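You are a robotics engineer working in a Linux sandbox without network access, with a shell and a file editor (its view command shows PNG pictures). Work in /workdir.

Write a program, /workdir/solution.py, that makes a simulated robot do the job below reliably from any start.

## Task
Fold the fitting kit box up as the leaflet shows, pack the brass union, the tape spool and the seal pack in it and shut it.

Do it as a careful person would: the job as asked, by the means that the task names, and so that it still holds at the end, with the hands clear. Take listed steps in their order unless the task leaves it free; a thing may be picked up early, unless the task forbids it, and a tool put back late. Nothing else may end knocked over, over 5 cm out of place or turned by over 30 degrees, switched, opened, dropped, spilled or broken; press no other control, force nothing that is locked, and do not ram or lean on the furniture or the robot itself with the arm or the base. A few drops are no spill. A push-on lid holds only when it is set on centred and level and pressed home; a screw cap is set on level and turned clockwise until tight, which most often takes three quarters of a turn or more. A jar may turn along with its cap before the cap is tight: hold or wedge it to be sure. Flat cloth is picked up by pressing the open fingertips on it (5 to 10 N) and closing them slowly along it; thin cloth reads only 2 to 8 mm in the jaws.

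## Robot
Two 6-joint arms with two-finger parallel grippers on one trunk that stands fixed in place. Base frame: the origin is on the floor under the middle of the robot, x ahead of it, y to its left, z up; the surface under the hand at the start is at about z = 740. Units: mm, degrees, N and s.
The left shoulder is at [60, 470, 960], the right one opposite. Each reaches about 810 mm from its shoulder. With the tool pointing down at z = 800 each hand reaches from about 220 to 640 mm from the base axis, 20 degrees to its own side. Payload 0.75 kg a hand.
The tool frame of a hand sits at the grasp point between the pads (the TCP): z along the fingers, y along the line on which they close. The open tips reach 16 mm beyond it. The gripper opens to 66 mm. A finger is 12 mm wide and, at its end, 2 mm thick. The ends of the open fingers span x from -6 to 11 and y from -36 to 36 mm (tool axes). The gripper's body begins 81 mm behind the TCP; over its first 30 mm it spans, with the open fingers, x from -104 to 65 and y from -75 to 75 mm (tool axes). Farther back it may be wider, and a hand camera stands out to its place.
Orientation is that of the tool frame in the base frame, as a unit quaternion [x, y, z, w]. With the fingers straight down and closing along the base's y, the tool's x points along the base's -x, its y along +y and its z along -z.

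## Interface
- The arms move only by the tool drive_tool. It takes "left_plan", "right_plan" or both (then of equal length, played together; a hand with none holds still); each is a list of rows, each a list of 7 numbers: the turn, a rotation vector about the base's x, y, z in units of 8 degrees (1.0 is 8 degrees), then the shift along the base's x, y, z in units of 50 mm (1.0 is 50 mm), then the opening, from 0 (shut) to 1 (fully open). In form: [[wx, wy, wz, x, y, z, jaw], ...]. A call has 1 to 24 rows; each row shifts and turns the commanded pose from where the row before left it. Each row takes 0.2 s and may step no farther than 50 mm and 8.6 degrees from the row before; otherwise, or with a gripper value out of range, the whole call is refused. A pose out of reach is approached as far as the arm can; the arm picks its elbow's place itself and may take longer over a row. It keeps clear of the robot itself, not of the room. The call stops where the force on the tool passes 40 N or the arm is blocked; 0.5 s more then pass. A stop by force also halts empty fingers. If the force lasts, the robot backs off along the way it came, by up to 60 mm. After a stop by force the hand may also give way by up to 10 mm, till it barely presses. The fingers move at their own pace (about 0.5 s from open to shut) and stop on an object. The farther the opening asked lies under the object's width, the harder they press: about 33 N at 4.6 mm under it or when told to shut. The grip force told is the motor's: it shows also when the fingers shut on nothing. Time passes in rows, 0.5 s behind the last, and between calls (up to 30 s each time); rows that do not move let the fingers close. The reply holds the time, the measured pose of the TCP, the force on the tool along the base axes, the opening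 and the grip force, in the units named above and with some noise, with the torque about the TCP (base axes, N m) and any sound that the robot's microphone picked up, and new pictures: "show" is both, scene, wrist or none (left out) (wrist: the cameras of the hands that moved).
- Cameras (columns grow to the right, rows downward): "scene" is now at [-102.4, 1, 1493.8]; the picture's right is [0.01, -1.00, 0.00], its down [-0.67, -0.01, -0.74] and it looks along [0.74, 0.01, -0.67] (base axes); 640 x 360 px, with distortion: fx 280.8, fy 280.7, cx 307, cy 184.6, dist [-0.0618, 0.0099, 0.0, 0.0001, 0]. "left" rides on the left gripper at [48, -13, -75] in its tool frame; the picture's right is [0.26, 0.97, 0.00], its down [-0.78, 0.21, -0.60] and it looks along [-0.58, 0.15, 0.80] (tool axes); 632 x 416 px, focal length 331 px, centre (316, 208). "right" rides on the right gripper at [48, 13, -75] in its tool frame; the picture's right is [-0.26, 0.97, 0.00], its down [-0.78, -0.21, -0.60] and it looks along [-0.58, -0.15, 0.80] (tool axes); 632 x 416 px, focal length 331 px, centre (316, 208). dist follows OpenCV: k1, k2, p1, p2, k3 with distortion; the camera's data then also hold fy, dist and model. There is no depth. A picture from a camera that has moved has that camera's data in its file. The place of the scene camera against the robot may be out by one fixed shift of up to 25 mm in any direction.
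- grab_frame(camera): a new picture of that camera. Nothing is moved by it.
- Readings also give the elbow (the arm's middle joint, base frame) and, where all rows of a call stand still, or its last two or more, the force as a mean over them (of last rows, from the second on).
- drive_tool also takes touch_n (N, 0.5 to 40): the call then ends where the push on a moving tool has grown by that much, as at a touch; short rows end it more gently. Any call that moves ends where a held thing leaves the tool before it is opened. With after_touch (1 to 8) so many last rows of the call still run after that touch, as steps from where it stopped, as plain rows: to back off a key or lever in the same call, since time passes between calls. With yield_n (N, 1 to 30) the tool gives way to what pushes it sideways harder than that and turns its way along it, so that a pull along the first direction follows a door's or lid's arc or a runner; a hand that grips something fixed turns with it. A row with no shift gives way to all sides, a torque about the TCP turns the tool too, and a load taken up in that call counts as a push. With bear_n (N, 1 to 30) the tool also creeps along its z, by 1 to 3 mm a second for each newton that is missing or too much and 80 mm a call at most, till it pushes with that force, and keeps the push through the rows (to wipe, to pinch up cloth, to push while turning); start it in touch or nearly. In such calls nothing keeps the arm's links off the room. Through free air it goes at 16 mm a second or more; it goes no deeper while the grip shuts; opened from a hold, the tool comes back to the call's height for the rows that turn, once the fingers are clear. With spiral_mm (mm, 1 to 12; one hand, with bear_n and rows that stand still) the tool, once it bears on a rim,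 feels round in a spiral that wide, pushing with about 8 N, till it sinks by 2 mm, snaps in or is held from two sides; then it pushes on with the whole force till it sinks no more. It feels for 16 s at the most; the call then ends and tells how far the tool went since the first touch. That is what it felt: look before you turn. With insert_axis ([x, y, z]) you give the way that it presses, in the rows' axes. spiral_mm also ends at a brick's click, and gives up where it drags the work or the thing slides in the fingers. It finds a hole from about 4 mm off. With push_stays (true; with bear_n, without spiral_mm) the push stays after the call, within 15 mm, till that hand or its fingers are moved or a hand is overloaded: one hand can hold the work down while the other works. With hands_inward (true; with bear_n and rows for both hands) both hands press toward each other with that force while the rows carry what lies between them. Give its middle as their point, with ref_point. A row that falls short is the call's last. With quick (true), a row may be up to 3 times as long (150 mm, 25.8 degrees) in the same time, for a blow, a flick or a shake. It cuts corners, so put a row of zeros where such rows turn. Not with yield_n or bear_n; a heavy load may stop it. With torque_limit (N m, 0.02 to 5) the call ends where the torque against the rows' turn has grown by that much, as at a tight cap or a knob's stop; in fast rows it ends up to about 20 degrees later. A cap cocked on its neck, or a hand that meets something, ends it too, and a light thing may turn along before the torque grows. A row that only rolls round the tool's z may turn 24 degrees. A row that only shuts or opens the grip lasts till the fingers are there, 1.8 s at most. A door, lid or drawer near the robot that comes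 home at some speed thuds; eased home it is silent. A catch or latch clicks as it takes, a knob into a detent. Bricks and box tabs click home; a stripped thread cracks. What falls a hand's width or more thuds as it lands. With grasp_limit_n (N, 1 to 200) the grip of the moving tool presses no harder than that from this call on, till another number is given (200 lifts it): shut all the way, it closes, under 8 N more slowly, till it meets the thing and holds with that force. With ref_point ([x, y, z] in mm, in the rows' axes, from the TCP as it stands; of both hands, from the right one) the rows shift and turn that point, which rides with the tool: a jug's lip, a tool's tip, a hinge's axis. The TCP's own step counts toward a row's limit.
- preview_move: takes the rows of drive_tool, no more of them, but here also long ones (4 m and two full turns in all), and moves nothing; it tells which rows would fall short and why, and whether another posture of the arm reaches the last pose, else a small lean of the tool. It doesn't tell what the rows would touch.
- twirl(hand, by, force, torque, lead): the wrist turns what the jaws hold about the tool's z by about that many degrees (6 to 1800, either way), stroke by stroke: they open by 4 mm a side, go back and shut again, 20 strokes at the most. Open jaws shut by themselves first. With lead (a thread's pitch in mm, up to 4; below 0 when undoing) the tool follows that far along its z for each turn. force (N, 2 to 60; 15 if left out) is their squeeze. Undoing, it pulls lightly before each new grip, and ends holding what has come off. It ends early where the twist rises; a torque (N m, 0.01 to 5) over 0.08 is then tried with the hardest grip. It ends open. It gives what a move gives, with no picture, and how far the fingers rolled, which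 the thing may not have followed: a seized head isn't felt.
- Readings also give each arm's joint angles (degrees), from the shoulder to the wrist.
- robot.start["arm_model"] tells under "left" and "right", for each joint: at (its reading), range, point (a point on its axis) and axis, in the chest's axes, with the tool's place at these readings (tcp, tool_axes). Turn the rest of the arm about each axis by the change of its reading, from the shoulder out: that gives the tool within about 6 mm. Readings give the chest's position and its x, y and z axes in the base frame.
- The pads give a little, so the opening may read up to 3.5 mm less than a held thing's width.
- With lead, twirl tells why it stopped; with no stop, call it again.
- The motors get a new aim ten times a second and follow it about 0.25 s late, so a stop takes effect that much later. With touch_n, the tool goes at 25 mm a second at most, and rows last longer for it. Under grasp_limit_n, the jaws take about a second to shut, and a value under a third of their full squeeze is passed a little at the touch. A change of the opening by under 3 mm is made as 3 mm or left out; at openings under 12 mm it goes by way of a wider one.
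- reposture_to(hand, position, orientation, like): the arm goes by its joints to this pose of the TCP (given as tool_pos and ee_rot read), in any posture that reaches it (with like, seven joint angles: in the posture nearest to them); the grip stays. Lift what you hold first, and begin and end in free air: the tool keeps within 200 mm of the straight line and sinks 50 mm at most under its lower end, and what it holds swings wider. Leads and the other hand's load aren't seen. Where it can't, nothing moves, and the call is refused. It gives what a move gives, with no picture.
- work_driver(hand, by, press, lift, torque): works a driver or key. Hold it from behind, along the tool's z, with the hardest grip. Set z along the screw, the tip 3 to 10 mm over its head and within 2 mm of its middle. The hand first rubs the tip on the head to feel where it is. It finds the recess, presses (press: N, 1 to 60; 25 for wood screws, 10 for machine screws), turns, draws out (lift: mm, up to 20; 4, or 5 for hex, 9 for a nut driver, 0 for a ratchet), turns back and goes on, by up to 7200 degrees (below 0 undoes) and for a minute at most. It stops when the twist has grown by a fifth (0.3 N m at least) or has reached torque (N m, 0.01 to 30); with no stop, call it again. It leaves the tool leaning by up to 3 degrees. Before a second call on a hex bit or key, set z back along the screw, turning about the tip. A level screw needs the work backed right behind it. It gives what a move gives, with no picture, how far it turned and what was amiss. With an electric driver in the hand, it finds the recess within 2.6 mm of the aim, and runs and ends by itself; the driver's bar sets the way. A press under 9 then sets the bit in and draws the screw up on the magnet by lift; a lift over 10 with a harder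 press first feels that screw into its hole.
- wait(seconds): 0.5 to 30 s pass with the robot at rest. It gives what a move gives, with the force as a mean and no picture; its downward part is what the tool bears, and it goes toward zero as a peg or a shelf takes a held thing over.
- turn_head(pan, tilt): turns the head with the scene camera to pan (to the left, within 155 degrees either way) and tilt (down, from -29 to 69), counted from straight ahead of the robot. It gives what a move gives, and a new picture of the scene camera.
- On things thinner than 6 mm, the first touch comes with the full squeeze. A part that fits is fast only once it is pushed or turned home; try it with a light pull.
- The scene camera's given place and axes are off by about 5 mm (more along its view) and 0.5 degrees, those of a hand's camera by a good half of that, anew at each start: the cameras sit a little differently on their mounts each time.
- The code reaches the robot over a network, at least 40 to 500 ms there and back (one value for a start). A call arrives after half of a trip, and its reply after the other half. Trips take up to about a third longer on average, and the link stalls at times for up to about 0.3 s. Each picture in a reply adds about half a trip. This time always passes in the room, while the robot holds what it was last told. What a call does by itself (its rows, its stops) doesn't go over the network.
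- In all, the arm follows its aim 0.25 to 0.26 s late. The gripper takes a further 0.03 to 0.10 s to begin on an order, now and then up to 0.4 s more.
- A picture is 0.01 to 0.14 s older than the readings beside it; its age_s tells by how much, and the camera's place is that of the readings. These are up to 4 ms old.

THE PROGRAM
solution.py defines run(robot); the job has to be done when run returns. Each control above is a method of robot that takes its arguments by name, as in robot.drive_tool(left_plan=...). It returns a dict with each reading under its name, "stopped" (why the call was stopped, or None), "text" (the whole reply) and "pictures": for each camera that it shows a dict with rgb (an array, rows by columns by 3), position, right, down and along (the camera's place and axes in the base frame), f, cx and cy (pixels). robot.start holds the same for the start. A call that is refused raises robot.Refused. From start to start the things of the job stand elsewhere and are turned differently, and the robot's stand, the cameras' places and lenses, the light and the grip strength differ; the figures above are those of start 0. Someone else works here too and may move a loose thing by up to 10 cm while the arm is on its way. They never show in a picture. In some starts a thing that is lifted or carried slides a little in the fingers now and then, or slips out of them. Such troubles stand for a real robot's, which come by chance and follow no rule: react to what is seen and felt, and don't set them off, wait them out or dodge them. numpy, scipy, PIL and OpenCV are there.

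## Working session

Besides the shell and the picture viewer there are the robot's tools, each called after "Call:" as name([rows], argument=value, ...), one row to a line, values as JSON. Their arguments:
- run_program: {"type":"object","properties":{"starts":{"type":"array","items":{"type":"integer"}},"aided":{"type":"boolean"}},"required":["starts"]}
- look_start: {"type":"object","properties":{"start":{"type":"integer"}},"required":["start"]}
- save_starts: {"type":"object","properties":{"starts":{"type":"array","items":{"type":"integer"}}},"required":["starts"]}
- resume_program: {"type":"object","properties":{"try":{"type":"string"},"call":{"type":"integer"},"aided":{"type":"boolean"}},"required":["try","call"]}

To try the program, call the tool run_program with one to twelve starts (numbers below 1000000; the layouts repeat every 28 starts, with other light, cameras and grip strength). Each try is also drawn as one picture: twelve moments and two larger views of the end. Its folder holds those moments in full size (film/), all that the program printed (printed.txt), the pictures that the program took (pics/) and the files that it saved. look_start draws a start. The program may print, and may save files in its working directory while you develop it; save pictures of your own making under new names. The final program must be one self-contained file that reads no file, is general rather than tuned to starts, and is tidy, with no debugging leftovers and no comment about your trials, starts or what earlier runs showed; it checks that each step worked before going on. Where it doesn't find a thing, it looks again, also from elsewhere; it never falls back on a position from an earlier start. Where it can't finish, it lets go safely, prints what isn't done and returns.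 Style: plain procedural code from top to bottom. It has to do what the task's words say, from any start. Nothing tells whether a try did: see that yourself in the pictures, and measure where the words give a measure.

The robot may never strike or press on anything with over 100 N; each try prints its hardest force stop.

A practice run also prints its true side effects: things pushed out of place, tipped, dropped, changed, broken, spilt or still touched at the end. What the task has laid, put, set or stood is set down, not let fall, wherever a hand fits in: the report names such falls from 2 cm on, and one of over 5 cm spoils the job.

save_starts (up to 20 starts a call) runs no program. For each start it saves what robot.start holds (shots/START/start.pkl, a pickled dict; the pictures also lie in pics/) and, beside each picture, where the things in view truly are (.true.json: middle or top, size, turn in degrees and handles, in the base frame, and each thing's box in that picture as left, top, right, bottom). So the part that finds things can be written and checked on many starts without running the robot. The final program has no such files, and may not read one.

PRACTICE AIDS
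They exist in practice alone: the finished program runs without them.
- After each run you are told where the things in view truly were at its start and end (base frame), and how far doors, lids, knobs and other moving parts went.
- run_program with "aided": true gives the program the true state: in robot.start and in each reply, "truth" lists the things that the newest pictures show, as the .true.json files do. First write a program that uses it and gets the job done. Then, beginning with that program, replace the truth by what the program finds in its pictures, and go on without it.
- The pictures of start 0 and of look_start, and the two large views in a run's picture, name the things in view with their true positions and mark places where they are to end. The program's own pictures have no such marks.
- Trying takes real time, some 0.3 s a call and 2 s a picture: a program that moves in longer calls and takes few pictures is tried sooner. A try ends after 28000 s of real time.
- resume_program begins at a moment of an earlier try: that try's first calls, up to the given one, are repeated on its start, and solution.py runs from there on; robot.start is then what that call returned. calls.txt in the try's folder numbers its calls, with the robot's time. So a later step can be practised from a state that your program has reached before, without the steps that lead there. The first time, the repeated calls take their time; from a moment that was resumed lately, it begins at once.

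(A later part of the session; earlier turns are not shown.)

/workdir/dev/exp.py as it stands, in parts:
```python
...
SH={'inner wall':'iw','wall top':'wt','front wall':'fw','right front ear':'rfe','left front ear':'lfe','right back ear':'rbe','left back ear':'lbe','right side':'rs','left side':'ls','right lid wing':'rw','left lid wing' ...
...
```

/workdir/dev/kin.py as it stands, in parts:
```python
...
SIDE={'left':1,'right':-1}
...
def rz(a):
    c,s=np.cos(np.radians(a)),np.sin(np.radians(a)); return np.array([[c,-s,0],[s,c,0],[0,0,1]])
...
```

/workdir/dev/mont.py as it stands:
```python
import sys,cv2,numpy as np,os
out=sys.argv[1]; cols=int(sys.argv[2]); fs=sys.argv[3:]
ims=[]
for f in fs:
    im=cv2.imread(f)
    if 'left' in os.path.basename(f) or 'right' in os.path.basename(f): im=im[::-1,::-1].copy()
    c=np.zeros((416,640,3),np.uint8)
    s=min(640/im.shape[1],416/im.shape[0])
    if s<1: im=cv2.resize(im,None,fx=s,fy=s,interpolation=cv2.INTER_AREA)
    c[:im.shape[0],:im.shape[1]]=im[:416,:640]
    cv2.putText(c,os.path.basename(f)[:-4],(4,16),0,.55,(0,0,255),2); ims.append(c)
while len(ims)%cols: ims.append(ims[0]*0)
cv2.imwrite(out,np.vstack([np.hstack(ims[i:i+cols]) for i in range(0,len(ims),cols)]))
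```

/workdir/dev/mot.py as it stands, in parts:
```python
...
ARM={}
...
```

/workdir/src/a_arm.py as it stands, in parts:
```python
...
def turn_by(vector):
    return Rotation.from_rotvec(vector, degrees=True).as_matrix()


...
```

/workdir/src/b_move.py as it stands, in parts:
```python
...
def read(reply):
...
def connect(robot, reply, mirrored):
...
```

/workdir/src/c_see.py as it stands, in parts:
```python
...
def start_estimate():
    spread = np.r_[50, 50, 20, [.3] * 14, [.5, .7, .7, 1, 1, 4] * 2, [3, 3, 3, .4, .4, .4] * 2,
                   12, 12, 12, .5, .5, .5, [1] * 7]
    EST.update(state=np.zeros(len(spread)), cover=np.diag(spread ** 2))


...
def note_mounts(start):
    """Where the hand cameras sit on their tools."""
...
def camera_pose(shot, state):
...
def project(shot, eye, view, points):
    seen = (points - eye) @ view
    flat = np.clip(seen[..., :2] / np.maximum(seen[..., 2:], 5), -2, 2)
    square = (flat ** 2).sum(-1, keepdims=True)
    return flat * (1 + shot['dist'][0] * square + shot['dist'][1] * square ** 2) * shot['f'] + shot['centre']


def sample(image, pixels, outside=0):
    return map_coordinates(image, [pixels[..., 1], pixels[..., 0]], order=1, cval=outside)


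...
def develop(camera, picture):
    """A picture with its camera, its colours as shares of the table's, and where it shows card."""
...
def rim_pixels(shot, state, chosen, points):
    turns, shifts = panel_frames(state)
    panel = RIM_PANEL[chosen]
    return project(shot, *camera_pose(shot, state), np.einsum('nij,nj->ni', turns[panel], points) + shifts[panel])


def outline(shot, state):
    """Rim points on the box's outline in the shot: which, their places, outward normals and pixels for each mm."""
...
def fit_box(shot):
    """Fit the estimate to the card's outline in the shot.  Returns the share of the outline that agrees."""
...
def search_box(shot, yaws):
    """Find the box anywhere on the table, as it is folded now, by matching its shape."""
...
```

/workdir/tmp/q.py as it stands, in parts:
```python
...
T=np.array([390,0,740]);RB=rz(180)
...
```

```bash
cd /workdir && cat > tmp/t2.py <<'P'
import pickle,json,sys,time,glob
exec(''.join(open(f'src/{n}.py').read() for n in ('a_arm','b_move','c_see')))
np.set_printoptions(linewidth=220,suppress=True,precision=1)
s=int(sys.argv[1]); d=f'runs/005_start{s}/pics/'
def load(f):
    p=json.load(open(f[:-4]+'.json')); p['rgb']=cv2.imread(f)[...,::-1].copy(); return p
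st=pickle.load(open(f'shots/{s}/start.pkl','rb')); T={x['name']:x for x in json.load(open(f'shots/{s}/pics/000_scene.true.json'))['things']}
b=T['fitting kit box']; tr=np.r_[b['centre'][:2],b['yaw']%360]
start_estimate(); connect(None,st,False); note_mounts(st)
for h in SIDE: ARM[h]['read']=None
shot=develop('scene',load(d+'003_scene.png')); search_box(shot,range(0,360,4)); fit_box(shot)
def overlay(shot,name):
    im=(shot['rgb']*110).clip(0,255).astype('u1')[...,::-1].copy(); im[shot['clear']==0]//=2
    c,p,n,_=outline(shot,EST['state'])
    for u in rim_pixels(shot,EST['state'],c,p): cv2.circle(im,tuple(np.int32(u*16)),16,(0,0,255),-1,shift=4)
    cv2.imwrite(name,im)
for f in sorted(glob.glob(d+'*.png')):
    n,h=f[len(d):-4].split('_')
    if n=='000' or h=='scene': continue
    shot=develop(h,load(f)); x0=EST['state'].copy(); sh=fit_box(shot); x=EST['state']
    def tip(x):
        e,v=camera_pose(shot,x); A=v@(turn_by(x[MOUNT[h]][3:])@shot['view']).T; return rz(-x[2])@(e+A@(PAD_END-shot['eye']-x[MOUNT[h]][:3])-[x[0],x[1],0])
    print(n,h[0],f'{sh:.2f}','dtip',tip(x)-tip(x0),'box',x[:3]-tr,x[JOINTS[h]],x[MOUNT[h]][:3], shot['joints'].round().astype(int))
    if n in('004','012','024','051','057','049'): overlay(shot,f'tmp/o{n}.png')
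print(EST['state'][17:47].round(2).tolist()); print(np.sqrt(np.diag(EST['cover']))[17:47].round(2).tolist())
P
python3 tmp/t2.py 13; python3 dev/mont.py tmp/m.png 3 tmp/o0*.png
```

```text
004 l 0.99 dtip [10.9  0.2 -0.2] box [-1.  -3.  -0.1] [ 0.2 -0.   0.1 -0.5  0.  -4. ] [ 0.  -1.2 -0.1] [ 50  20 101   4  44 -22]
005 l 0.96 dtip [-0.4 -0.   0.2] box [-1.  -2.8 -0.1] [ 0.2 -0.1  0.1 -0.5  0.1 -4.1] [-0.1 -1.2 -0. ] [58 32 84  1 46 -9]
007 l 0.97 dtip [-0.  0.  0.] box [-1.1 -2.8 -0.2] [ 0.2 -0.1  0.1 -0.5  0.1 -4.1] [-0.1 -1.2 -0. ] [58 32 85  0 47 -9]
008 l 0.99 dtip [1.  2.2 1.2] box [-0.9 -0.6 -0.2] [ 0.2 -0.2  0.1 -0.5  0.2 -4.1] [ 2.1 -0.4  0.5] [53 32 88 16 53 15]
009 l 0.98 dtip [ 0.2  0.5 -0.1] box [-1.1 -0.3 -0.2] [ 0.2 -0.2  0.1 -0.4  0.1 -4.2] [ 2.4 -0.4  0.2] [52 32 83  9 61 31]
011 l 0.98 dtip [0.2 0.2 0. ] box [-1.2 -0.1 -0.2] [ 0.2 -0.2  0.1 -0.4  0.1 -4.2] [ 2.5 -0.4  0.1] [54 33 83  9 61 33]
012 l 0.99 dtip [ 0.2  0.2 -0. ] box [-1.2  0.1 -0.2] [ 0.2 -0.2  0.2 -0.4  0.1 -4.2] [ 2.6 -0.3 -0.1] [58 36 84  2 54 33]
013 l 0.98 dtip [ 0.1  0.1 -0. ] box [-1.1  0.1 -0.2] [ 0.2 -0.2  0.1 -0.4  0.1 -4.2] [ 2.7 -0.3 -0.2] [58 35 85  8 52 43]
014 l 0.98 dtip [0.2 0.2 0. ] box [-1.2  0.3 -0.2] [ 0.2 -0.2  0.2 -0.4  0.1 -4.2] [ 2.8 -0.3 -0.3] [55 34 86  8 52 43]
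016 l 0.99 dtip [ 0.2 -0.1 -0. ] box [-1.2  0.5 -0.2] [ 0.2 -0.2  0.2 -0.4  0.1 -4.2] [ 2.8 -0.2 -0.4] [53 31 95  5 49 36]
017 l 0.98 dtip [-0.1 -0.1  0.1] box [-1.2  0.4 -0.2] [ 0.2 -0.2  0.2 -0.4  0.1 -4.2] [ 2.8 -0.2 -0.3] [53 31 89  2 57 60]
018 l 0.98 dtip [-0.2 -0.2  0. ] box [-1.2  0.3 -0.2] [ 0.2 -0.2  0.2 -0.3  0.1 -4.2] [ 2.7 -0.3 -0.2] [53 31 89  2 57 59]
020 l 0.98 dtip [-0.1 -0.1 -0.1] box [-1.2  0.3 -0.2] [ 0.2 -0.2  0.2 -0.3  0.1 -4.3] [ 2.7 -0.3 -0.1] [57 34 77 -6 65 71]
021 l 1.00 dtip [-0.1 -0.2 -0.3] box [-1.   0.4 -0.2] [ 0.2 -0.2  0.2 -0.3  0.1 -4.3] [ 2.7 -0.3 -0.3] [57 36 72 11 48 67]
022 l 1.00 dtip [ 0.1 -0.2 -0.1] box [-1.   0.4 -0.2] [ 0.2 -0.1  0.2 -0.3  0.1 -4.3] [ 2.7 -0.3 -0.5] [56 39 73 14 46 69]
024 l 0.98 dtip [ 0.3  0.1 -0. ] box [-1.   0.7 -0.3] [ 0.1 -0.1  0.2 -0.3  0.1 -4.4] [ 2.8 -0.2 -0.5] [ 52  24 103  12  36  63]
025 l 1.00 dtip [ 0.1 -0.1  0. ] box [-1.   0.8 -0.3] [ 0.1 -0.1  0.2 -0.3  0.1 -4.4] [ 2.8 -0.1 -0.6] [ 57  26 105   6  24  63]
026 l 0.98 dtip [-0.1 -0.   0.1] box [-1.   0.8 -0.3] [ 0.1 -0.1  0.2 -0.3  0.1 -4.4] [ 2.8 -0.1 -0.6] [ 60  28 107   6  24  64]
028 l 0.99 dtip [-0.2 -0.2 -0.4] box [-1.1  1.  -0.3] [ 0.1 -0.2  0.3 -0.3  0.  -4.4] [ 2.8 -0.1 -0.9] [54 22 98 44 33 24]
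029 l 1.00 dtip [ 0.1 -0.1 -0. ] box [-1.1  1.  -0.3] [ 0.1 -0.2  0.3 -0.3  0.  -4.4] [ 2.8 -0.1 -0.9] [ 43  24 110   4  34  -3]
031 l 0.99 dtip [-0.1 -0.1  0. ] box [-1.1  1.  -0.3] [ 0.1 -0.2  0.3 -0.3 -0.  -4.4] [ 2.8 -0.1 -0.9] [ 44  24 109   1  35  -1]
032 l 0.98 dtip [-0.  -0.1 -0.1] box [-1.2  1.  -0.3] [ 0.1 -0.2  0.3 -0.3 -0.  -4.4] [ 2.8 -0.1 -0.8] [ 51  23  91  -3  63 -32]
033 l 1.00 dtip [ 0.2 -0.2  0. ] box [-1.   0.9 -0.3] [ 0.1 -0.2  0.3 -0.3 -0.  -4.4] [ 2.8 -0.2 -0.7] [ 37  40  75   6  69 -41]
035 l 1.00 dtip [ 0.1  0.1 -0.1] box [-1.   1.  -0.3] [ 0.1 -0.2  0.4 -0.3 -0.  -4.4] [ 2.7 -0.2 -0.7] [ 35  43  73   7  69 -43]
036 l 0.99 dtip [-0.2  0.1 -0.1] box [-1.1  1.  -0.3] [ 0.1 -0.2  0.4 -0.3 -0.  -4.4] [ 2.7 -0.1 -0.7] [ 44  44  63   7  69 -47]
037 l 0.99 dtip [-0.1  0.1 -0. ] box [-1.1  1.  -0.3] [ 0.1 -0.2  0.4 -0.3 -0.  -4.4] [ 2.8 -0.1 -0.7] [ 38  34  84  17  65 -57]
039 l 0.99 dtip [-0.1 -0.1  0.1] box [-1.1  1.  -0.3] [ 0.1 -0.2  0.4 -0.3 -0.  -4.4] [ 2.8 -0.1 -0.8] [ 36  32  82  15  63 -56]
040 l 1.00 dtip [ 0.  0. -0.] box [-1.1  1.  -0.3] [ 0.1 -0.2  0.4 -0.3 -0.  -4.4] [ 2.8 -0.1 -0.8] [ 41  27  92  -3  51 -71]
041 l 0.99 dtip [-0.2  0.2  0.1] box [-1.   1.  -0.3] [ 0.1 -0.2  0.3 -0.3 -0.  -4.4] [ 2.8 -0.1 -0.8] [ 35  22 109  28  51 -61]
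043 l 0.99 dtip [-0.  -0.1  0.1] box [-1.   1.  -0.3] [ 0.1 -0.2  0.3 -0.3 -0.  -4.4] [ 2.8 -0.1 -0.9] [ 35  20 109  29  51 -63]
044 l 1.00 dtip [-0.1  0.1 -0. ] box [-1.   1.  -0.3] [ 0.1 -0.2  0.3 -0.3 -0.  -4.4] [ 2.8 -0.1 -0.9] [ 35  24 100  49  64 -38]
045 l 0.99 dtip [-0.2 -0.1  0. ] box [-1.   1.  -0.3] [ 0.1 -0.2  0.3 -0.3 -0.  -4.4] [ 2.8 -0.1 -0.9] [63 41 71 -5 61 22]
047 l 0.98 dtip [-0.1 -0.  -0. ] box [-1.   1.  -0.3] [ 0.1 -0.2  0.3 -0.3 -0.  -4.4] [ 2.8 -0.1 -0.8] [63 43 71 -5 63 22]
049 r 0.99 dtip [-0.8 -5.  -1.3] box [-1.4  0.7 -0.3] [ 0.   0.2 -0.1  1.  -0.6  5.1] [-0.6  0.7  1.1] [ 45  17 101   0  64   8]
051 r 0.99 dtip [-1.1 -0.2  1. ] box [-1.2  0.8 -0.3] [-0.1  0.2 -0.2  0.9 -0.6  5.1] [-0.3  1.4  1.8] [58 24 84 10 63 26]
052 r 1.00 dtip [-0.3 -0.2  0.4] box [-1.3  0.7 -0.3] [-0.1  0.2 -0.2  0.9 -0.6  5.1] [-0.2  1.6  2. ] [58 26 83  7 61 26]
053 r 0.99 dtip [ 3.1 -0.4 -0.4] box [ 0.6  2.2 -0.1] [-0.   0.3 -0.5  1.1 -0.6  4.8] [-2.   0.1  2.3] [46 36 77  2 69 44]
055 r 0.98 dtip [ 1.4 -1.3 -0.2] box [ 0.4  1.7 -0.1] [ 0.2  0.3 -0.4  0.9 -0.5  5.1] [-2.5 -0.7  2.6] [35 29 94 25 48 24]
056 r 1.00 dtip [ 0.5 -0.2 -0.5] box [ 0.4  1.7 -0.1] [ 0.2  0.3 -0.4  0.9 -0.5  5.1] [-2.6 -0.9  2.6] [35 28 95 23 48 21]
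057 r 0.99 dtip [ 0.1 -0.7  0.5] box [ 0.7  1.9 -0.1] [ 0.2  0.3 -0.6  0.9 -0.3  5.1] [-2.7 -0.9  3.1] [ 48  13 113  40  37   3]
059 r 1.00 dtip [-0.1 -0.2  0.7] box [ 0.7  1.9 -0.1] [ 0.2  0.2 -0.6  0.9 -0.3  5.1] [-2.7 -1.1  3.3] [ 51  32  79   3  68 -13]
060 r 1.00 dtip [ 0.4 -0.2  0.7] box [ 0.7  2.  -0.1] [ 0.2  0.2 -0.5  0.9 -0.4  5.1] [-3.1 -1.1  3.6] [ 52  33  81   5  66 -10]
061 r 1.00 dtip [-0.3 -0.   0.1] box [ 0.7  1.9 -0.1] [ 0.2  0.1 -0.5  0.9 -0.4  5.1] [-3.2 -1.1  3.7] [52 53 42  2 89 21]
063 r 1.00 dtip [-0.4 -0.4  0.8] box [ 0.6  1.7 -0.1] [ 0.2  0.  -0.3  0.8 -0.5  5.2] [-3.4 -1.   3.7] [63 48 48  1 84 42]
064 r 0.98 dtip [-0.4  0.1  0.6] box [ 0.6  1.7 -0.1] [ 0.3 -0.  -0.3  0.8 -0.5  5.2] [-3.7 -1.   3.8] [63 47 45 -2 85 43]
065 r 0.99 dtip [-0.2  0.1 -0.1] box [ 0.6  1.7 -0.1] [ 0.2 -0.1 -0.3  0.8 -0.5  5.2] [-3.7 -0.9  3.9] [59 35 66 -3 73 69]
067 r 0.98 dtip [-0.3 -0.6 -0.5] box [ 0.6  1.7 -0.1] [ 0.2 -0.  -0.3  0.8 -0.6  5.2] [-3.4 -0.9  3.9] [ 57  31  93 -21  47  96]
068 r 0.99 dtip [-0.5 -0.6 -0.4] box [ 0.6  1.6 -0.1] [ 0.2 -0.  -0.3  0.8 -0.6  5.2] [-3.2 -0.8  3.8] [ 58  31  94 -24  48  94]
069 r 1.00 dtip [ 0.  -0.5 -0. ] box [ 0.6  1.6 -0.1] [ 0.2 -0.  -0.3  0.8 -0.6  5.2] [-3.1 -0.8  3.9] [ 52  15 114  -6  27  73]
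071 r 1.00 dtip [0.3 0.  0.1] box [ 0.7  1.7 -0.1] [ 0.2 -0.  -0.3  0.8 -0.6  5.2] [-3.2 -0.8  3.9] [ 63  42  63 -14  55 115]
072 r 0.99 dtip [-0.1  0.1  0.1] box [ 0.8  1.8 -0.1] [ 0.2 -0.  -0.3  0.8 -0.6  5.2] [-3.3 -0.8  3.9] [ 64  42  60 -12  58 116]
073 r 1.00 dtip [0.4 0.4 0.1] box [ 0.9  1.9 -0. ] [ 0.2 -0.  -0.3  0.8 -0.6  5.2] [-3.4 -0.7  4. ] [ 54  42  59 -16  71 126]
075 r 0.99 dtip [-0.1 -0.   0. ] box [ 1.   1.9 -0. ] [ 0.2 -0.  -0.4  0.8 -0.6  5.2] [-3.4 -0.7  4. ] [66 46 56 -6 74 98]
076 r 0.99 dtip [-0.2  0.1  0.1] box [ 0.9  1.9 -0. ] [ 0.2 -0.  -0.3  0.8 -0.6  5.2] [-3.4 -0.7  4. ] [65 46 55 -9 73 96]
077 r 1.00 dtip [ 1.5  0.6 -0.7] box [ 1.1  1.9 -0. ] [ 0.2 -0.1 -0.3  0.7 -0.7  5.2] [-3.4 -0.5  4. ] [ 16  23 110  51  68 -47]
079 r 1.00 dtip [ 0.2  0.2 -0.2] box [ 1.1  1.9 -0. ] [ 0.2 -0.  -0.3  0.7 -0.7  5.2] [-3.4 -0.5  3.9] [ 29  19  98  20  68 -52]
080 r 0.99 dtip [-0.   0.1 -0.1] box [ 1.1  1.9 -0. ] [ 0.2 -0.  -0.3  0.7 -0.7  5.2] [-3.4 -0.5  3.9] [ 32  17  97  18  68 -52]
081 r 1.00 dtip [ 0.2  0.2 -0.5] box [ 1.   1.9 -0. ] [ 0.2 -0.1 -0.2  0.7 -0.7  5.2] [-3.3 -0.4  4. ] [ 31  26  79   1  72 -82]
083 r 0.99 dtip [ 0.5  0.4 -0.2] box [ 1.2  2.1 -0. ] [ 0.2 -0.  -0.3  0.8 -0.7  5.2] [-3.2 -0.2  4.1] [ 38  44  57   2  84 -74]
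084 r 1.00 dtip [ 0.2  0.  -0.2] box [ 1.2  2.1 -0. ] [ 0.2 -0.  -0.3  0.8 -0.7  5.2] [-3.2 -0.1  4.2] [ 39  43  54   3  85 -72]
085 r 0.99 dtip [ 0.5  0.3 -0.3] box [ 1.3  2.2 -0. ] [ 0.2 -0.  -0.3  0.8 -0.7  5.1] [-3.2 -0.1  4.2] [ 34  48  48   4  87 -75]
086 r 1.00 dtip [ 0.4 -0.3 -0.2] box [ 1.3  2.3 -0. ] [ 0.2 -0.  -0.3  0.8 -0.7  5.1] [-3.2 -0.1  4.2] [ 43  48  49   4  85 -98]
088 r 1.00 dtip [ 0.2 -0.2 -0.5] box [ 1.3  2.3 -0. ] [ 0.2 -0.  -0.3  0.8 -0.7  5.1] [-3.2 -0.   4.3] [ 40  48  49   4  84 -97]
089 r 1.00 dtip [-0.  -0.5 -0.2] box [ 1.3  2.3 -0. ] [ 0.2 -0.  -0.3  0.8 -0.7  5.2] [-3.2 -0.   4.3] [ 36  15 118  11  31 -58]
092 r 0.99 dtip [ 0.1 -0.7 -0.4] box [ 1.2  2.3 -0. ] [ 0.2 -0.  -0.2  0.8 -0.7  5.2] [-3.2  0.   4.3] [  62   27  112  -77   30 -165]
093 r 1.00 dtip [ 0.1 -0.7 -0.2] box [ 1.1  2.3 -0.1] [ 0.2 -0.  -0.2  0.8 -0.7  5.2] [-3.1  0.   4.3] [  60   26  111  -79   29 -164]
[-0.11, -0.2, 0.33, -0.34, -0.05, -4.43, 0.21, -0.05, -0.24, 0.77, -0.72, 5.21, 2.81, -0.04, -0.5, -0.17, -0.02, 0.04, -3.15, 0.04, 4.31, 0.04, 0.35, 0.04, 6.75, 6.46, 9.08, 0.03, -0.22, 0.04]
[0.06, 0.14, 0.18, 0.06, 0.1, 0.41, 0.07, 0.1, 0.13, 0.05, 0.06, 0.41, 0.29, 0.44, 0.59, 0.05, 0.06, 0.39, 0.26, 0.41, 0.52, 0.05, 0.05, 0.4, 4.91, 4.9, 3.33, 0.25, 0.3, 0.2]
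```

View /workdir/tmp/m.png

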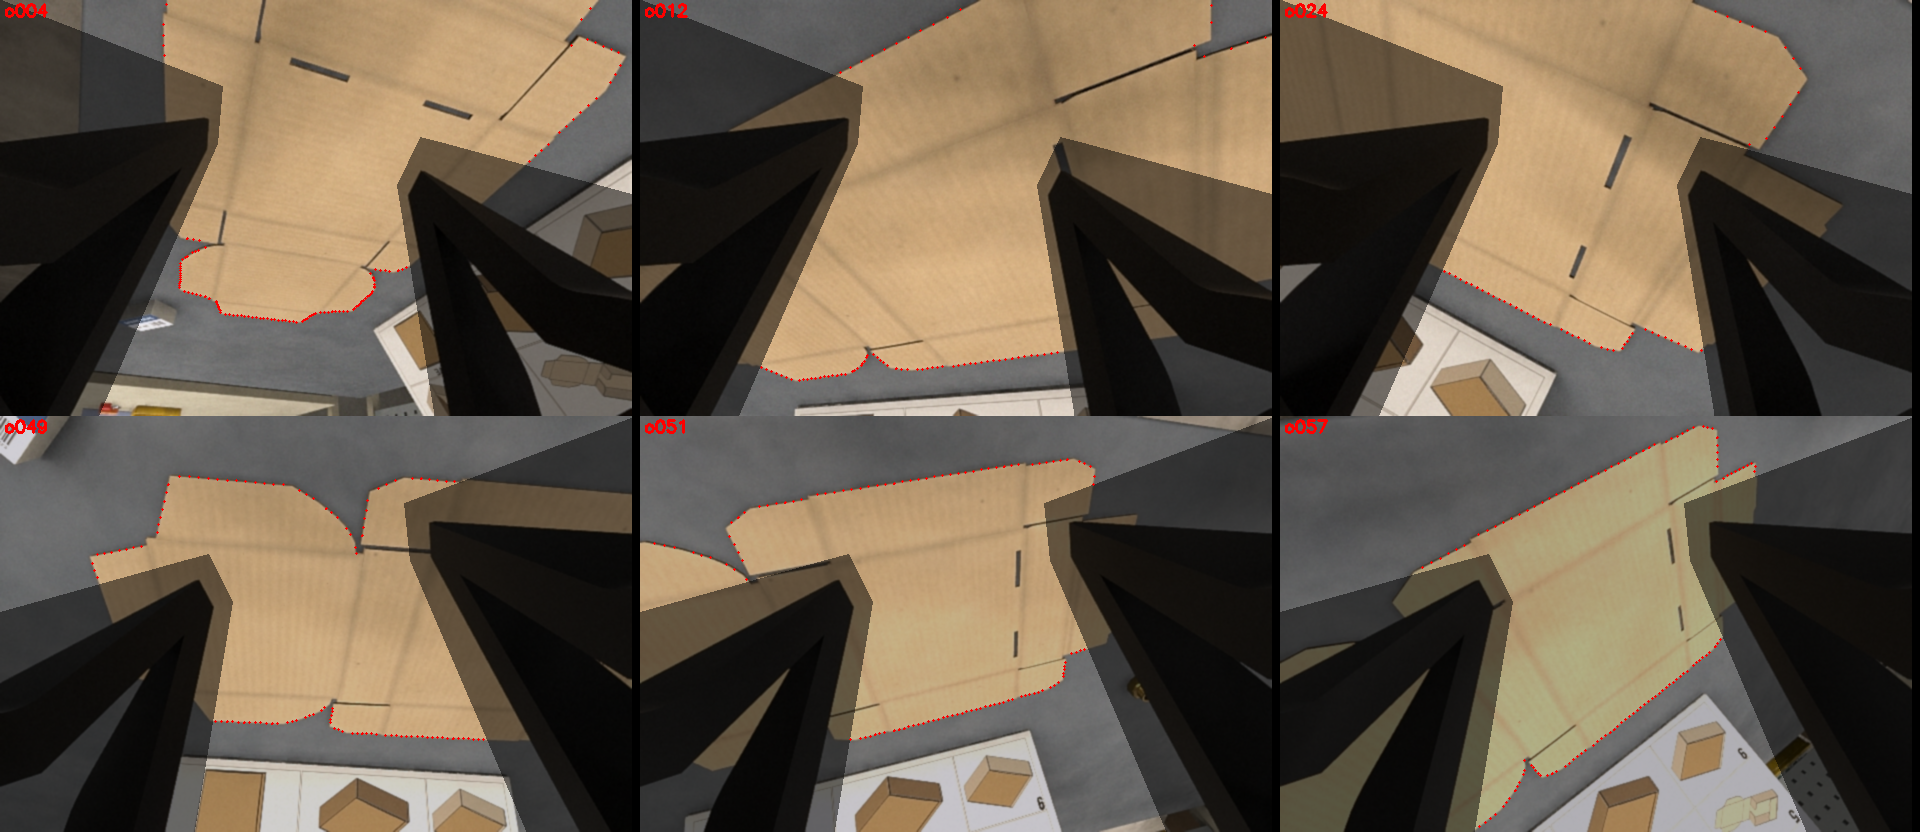

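```bash
cd /workdir && python3 tmp/t2.py 4 | tail -2 && cat > tmp/t3.py <<'P'
import pickle,json,sys,time,glob
exec(''.join(open(f'src/{n}.py').read() for n in ('a_arm','b_move','c_see')))
ims=[]
for s in (13,4):
  for h in SIDE:
    F=[f for f in sorted(glob.glob(f'runs/005_start{s}/pics/*_{h}.png')) if '000_' not in f]
    m=np.percentile(np.array([cv2.imread(f) for f in F]),85,axis=0).astype('u1'); cv2.imwrite(f'tmp/f{s}{h}.png',m); ims.append((255*(m/255)**.6).astype('u1'))
cv2.imwrite('tmp/m.png',np.vstack([np.hstack(ims[:2]),np.hstack(ims[2:])]))
P
python3 tmp/t3.py
```

```text
[-1.0, -0.15, 0.08, 1.12, 1.64, -0.85, 1.24, 0.15, -0.26, -1.31, -1.57, 0.46, 0.22, 1.61, 1.64, -0.32, 0.25, -0.02, -2.68, -1.19, 4.21, 0.04, 0.16, 0.01, 1.01, 2.1, 15.62, -0.09, -0.18, 0.61]
[0.06, 0.11, 0.15, 0.05, 0.08, 0.41, 0.06, 0.09, 0.11, 0.05, 0.06, 0.4, 0.23, 0.43, 0.48, 0.04, 0.05, 0.4, 0.24, 0.41, 0.45, 0.05, 0.05, 0.39, 5.43, 5.42, 3.41, 0.28, 0.33, 0.21]
```

View /workdir/tmp/m.png

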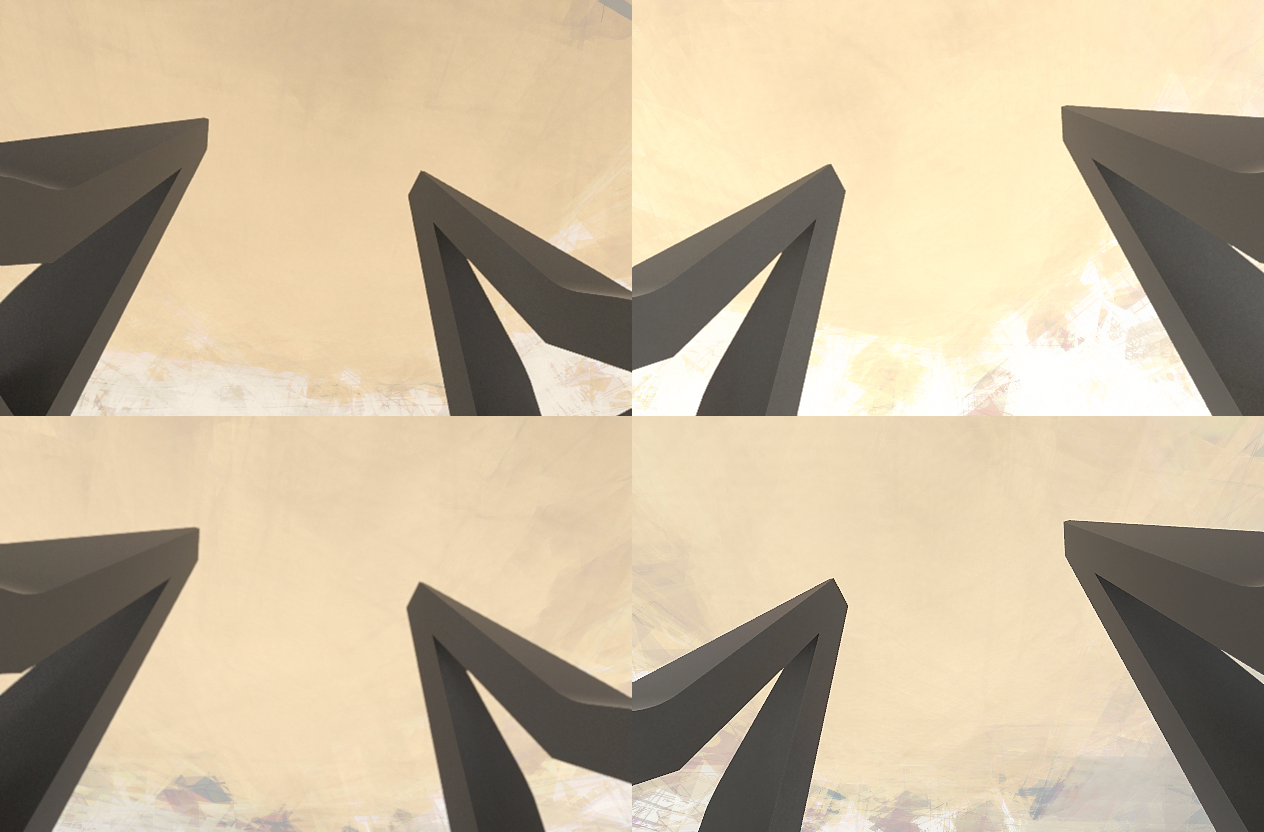

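```bash
cd /workdir && cat > tmp/t3.py <<'P'
import pickle,json,sys,time,glob
from scipy.optimize import least_squares
exec(''.join(open(f'src/{n}.py').read() for n in ('a_arm','b_move','c_see')))
np.set_printoptions(linewidth=220,suppress=True,precision=2)
CAL={(13,'left'):[2.81,-.04,-.5,-.17,-.02,.04],(13,'right'):[-3.15,.04,4.31,.04,.35,.04],(4,'left'):[.22,1.61,1.64,-.32,.25,-.02],(4,'right'):[-2.68,-1.19,4.21,.04,.16,.01]}
sig=np.array([.3,.45,.55,.05,.05,.4]); SH={}
for (s,h) in CAL:
    st=pickle.load(open(f'shots/{s}/start.pkl','rb')); start_estimate(); connect(None,st,False); note_mounts(st)
    SH[s,h]=dict(eye=ARM[h]['mount'][0],view=ARM[h]['mount'][1],f=331.4,dist=(0,0),centre=np.array([315.5,207.5]),g=cv2.GaussianBlur(cv2.imread(f'tmp/f{s}{h}.png').mean(2),(0,0),.7)); print(SH[s,h]['eye'],st[h+'_grip_width'])
def segs(g):
    x0,x1,zt,a,b,c,t,dy=g
    A=np.array([x0,33,zt]);B=np.array([x1,33,zt]);C=B+[0,t,0]
    return [(A+40*np.array([a,dy,-1]),A,12),(A,B,4),(C,C+40*np.array([b,c,-1]),12)]
def pts(g,k,m):
    sh=SH[k]; U=[];N=[]
    for side in (1,-1):
        for a,b,n in segs(g):
            P=np.linspace(a,b,n+2)[1:-1]*[1,side,1]; u=project(sh,sh['eye']+m[:3],turn_by(m[3:])@sh['view'],P); d=u[-1]-u[0]; nn=side*np.array([d[1],-d[0]])/np.linalg.norm(d)
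            U+=list(u); N+=[nn]*n
    return np.array(U),np.array(N)
x=np.r_[0,10,16,-.27,.38,.35,1.5,0,np.ravel(list(CAL.values()))]; x0=x.copy()
for rng in (25,12,6,3):
    T={}
    for i,k in enumerate(CAL):
        u,n=pts(x[:8],k,x[8+6*i:14+6*i]); s=np.arange(-rng,rng,.1); q=u[:,None]+n[:,None]*s[None,:,None]
        G=abs(sample(SH[k]['g'],q+n[:,None])-sample(SH[k]['g'],q-n[:,None])); G[(q<2).any(2)|(q>[629,413]).any(2)]=0; G*=(sample(SH[k]['g'],q+3*n[:,None])>sample(SH[k]['g'],q-3*n[:,None])) if 0 else 1
        T[k]=(u+n*s[G.argmax(1)][:,None],n,G.max(1)>50)
    def res(x):
        r=[(x[8:]-x0[8:])/np.tile(sig,4),[(x[2]-16)/3,x[7]/.02]]
        for i,k in enumerate(CAL): r.append(((pts(x[:8],k,x[8+6*i:14+6*i])[0]-T[k][0])*T[k][1]).sum(1)*T[k][2])
        return np.concatenate(r)
    o=least_squares(res,x,loss='soft_l1'); x=o.x; print(x[:8],np.sqrt((o.fun[26:]**2).mean()),sum(T[k][2].sum() for k in T))
print((x-x0)[8:].reshape(4,6)); print(segs(x[:8])); print(o.fun[26:].reshape(8,-1).round(1))
P
python3 tmp/t3.py
```

```text
[ 47.75 -12.1  -74.43] 66.0
[ 47.97  13.14 -74.58] 66.0
[ 48.9  -12.85 -74.37] 65.9
[ 48.67  12.54 -74.65] 65.9
[-1.59  8.71 15.98 -0.31  0.21  0.47 -1.5   0.07] 0.2938462707896464 189
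[-1.4   8.61 16.01 -0.33  0.21  0.41  1.04  0.08] 0.2506550720012424 224
[-1.42  8.46 16.03 -0.33  0.21  0.41  1.52  0.08] 0.2308454080325325 224
[-1.45  8.56 16.02 -0.33  0.21  0.41  1.29  0.08] 0.23284339828959022 224
[[ 0.64 -0.9  -0.23  0.01  0.01 -0.25]
 [ 0.4  -0.9   0.57  0.01  0.   -0.19]
 [-0.43  0.23 -0.49 -0.    0.    0.06]
 [-0.56 -0.07  0.19  0.   -0.01 -0.18]]
[(array([-14.74,  36.36, -23.98]), array([-1.45, 33.  , 16.02]), 12), (array([-1.45, 33.  , 16.02]), array([ 8.56, 33.  , 16.02]), 4), (array([ 8.56, 34.29, 16.02]), array([ 16.84,  50.77, -23.98]), 12)]
[[-0.   0.3 -0.4 -0.3 -0.3 -0.3 -0.4  0.3  0.1 -0.2  0.4  0.  -0.1 -0.  -0.   0.1 -0.1  0.2  0.4 -0.   0.2 -0.  -0.1 -0.2 -0.  -0.   0.2  0. ]
 [ 0.1 -0.  -0.1  0.3 -0.1 -0.1 -0.1 -0.1 -0.1 -0.3 -0.4 -0.4 -0.2  0.2 -0.3  0.2  0.   0.  -0.1 -0.2 -0.2  0.3 -0.1  0.3 -0.3 -0.3 -0.3  0.4]
 [ 0.1  0.2  0.2 -0.1  0.   0.  -0.2 -0.1  0.   0.  -0.1  0.1 -0.1  0.3 -0.2  0.2 -0.5 -0.2  0.2 -0.4 -0.   0.2  0.3  0.4  0.5  0.4  0.1 -0.2]
 [-0.5  0.3  0.1 -0.3  0.2 -0.3  0.   0.2  0.4  0.2  0.   0.5  0.1 -0.4 -0.3 -0.3  0.1 -0.2 -0.2 -0.3  0.   0.2 -0.   0.1  0.1 -0.2  0.2  0.2]
 [ 0.4 -0.1  0.2  0.4 -0.2 -0.2 -0.2 -0.3  0.5  0.2 -0.  -0.4 -0.2 -0.  -0.  -0.2  0.4  0.2  0.1  0.   0.3 -0.  -0.1 -0.2 -0.2 -0.2 -0.2 -0.3]
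 [ 0.1  0.1  0.3  0.2  0.  -0.2 -0.   0.1  0.1 -0.2 -0.  -0.1 -0.1  0.3 -0.3 -0.  -0.1  0.1  0.3  0.4  0.4  0.3  0.2 -0.1 -0.4  0.1 -0.5 -0.3]
 [-0.   0.   0.   0.   0.  -0.1 -0.2  0.   0.   0.  -0.2  0.1 -0.1  0.2  0.6  0.1 -0.3  0.1 -0.4 -0.   0.3 -0.5 -0.3 -0.1 -0.1 -0.1  0.6  0.3]
 [-0.1 -0.3  0.3 -0.1  0.3 -0.3 -0.1  0.1  0.1  0.1  0.1 -0.1  0.1  0.1  0.2  0.3  0.  -0.1 -0.1 -0.2  0.2 -0.1  0.2 -0.1 -0.1 -0.  -0.2  0. ]]
```

```bash
cd /workdir && cat > tmp/t4.py <<'P'
import pickle,json,sys,time,glob
exec(''.join(open(f'src/{n}.py').read() for n in ('a_arm','b_move','c_see')))
np.set_printoptions(linewidth=220,suppress=True,precision=2)
M=[]
for s in range(28):
    st=pickle.load(open(f'shots/{s}/start.pkl','rb')); start_estimate(); connect(None,st,False); note_mounts(st)
    M.append([np.r_[ARM[h]['mount'][0],ARM[h]['mount'][1].T.ravel()*100] for h in SIDE])
M=np.array(M); print(M.mean(0),M.std(0),sep='\n')
L=pickle.load(open('runs/005_start13/log.pkl','rb')); print(type(L),len(L),[type(x) for x in L[0]] if not isinstance(L[0],dict) else L[0].keys())
L=pickle.load(open('runs/052_start13/log.pkl','rb'))
for c,A,B,r in L: print(r['left_tool_pos'],r['left_ee_rot'],r['left_joint angles'])
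P
python3 tmp/t4.py
```

```text
[[ 48.16 -12.69 -74.41  25.61  96.67   0.02 -77.55  20.56 -59.69 -57.7   15.27  80.23]
 [ 48.13  12.85 -74.38 -25.64  96.66   0.01 -77.57 -20.58 -59.66 -57.66 -15.31  80.26]]
[[0.5  0.43 0.13 0.09 0.02 0.1  0.06 0.1  0.08 0.08 0.09 0.06]
 [0.39 0.35 0.16 0.11 0.03 0.1  0.08 0.11 0.09 0.09 0.1  0.07]]
<class 'tuple'> 2 dict_keys(['stopped', 'text', 'time_s', 'left_tool_pos', 'left_ee_rot', 'left_wrist_force', 'left_wrist_torque', 'left_grip_width', 'left_grip_force', 'left_joint angles', 'left_elbow', 'right_tool_pos', 'right_ee_rot', 'right_wrist_force', 'right_wrist_torque', 'right_grip_width', 'right_grip_force', 'right_joint angles', 'right_elbow', 'chest position', 'chest axes', 'head pan, tilt', 'truth', 'pictures', 'arm_model'])
[384.6, 79.4, 801.8] [0.708, -0.562, 0.312, 0.294] [38.2, 33.7, 0.0, 112.2, 101.8, 33.0, 49.8]
[373.6, 189.4, 875.3] [0.711, -0.559, 0.313, 0.289] [24.0, 13.9, 0.0, 127.6, 84.0, 40.6, 58.0]
[373.4, 189.6, 875.3] [0.711, -0.559, 0.313, 0.289] [24.0, 13.8, 0.0, 127.6, 84.0, 40.6, 58.0]
[373.3, 189.7, 875.3] [0.711, -0.559, 0.313, 0.289] [23.9, 13.8, 0.0, 127.7, 84.0, 40.6, 58.0]
[372.6, 189.9, 875.5] [0.711, -0.559, 0.313, 0.289] [23.9, 13.7, 0.0, 127.8, 84.0, 40.6, 58.0]
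```

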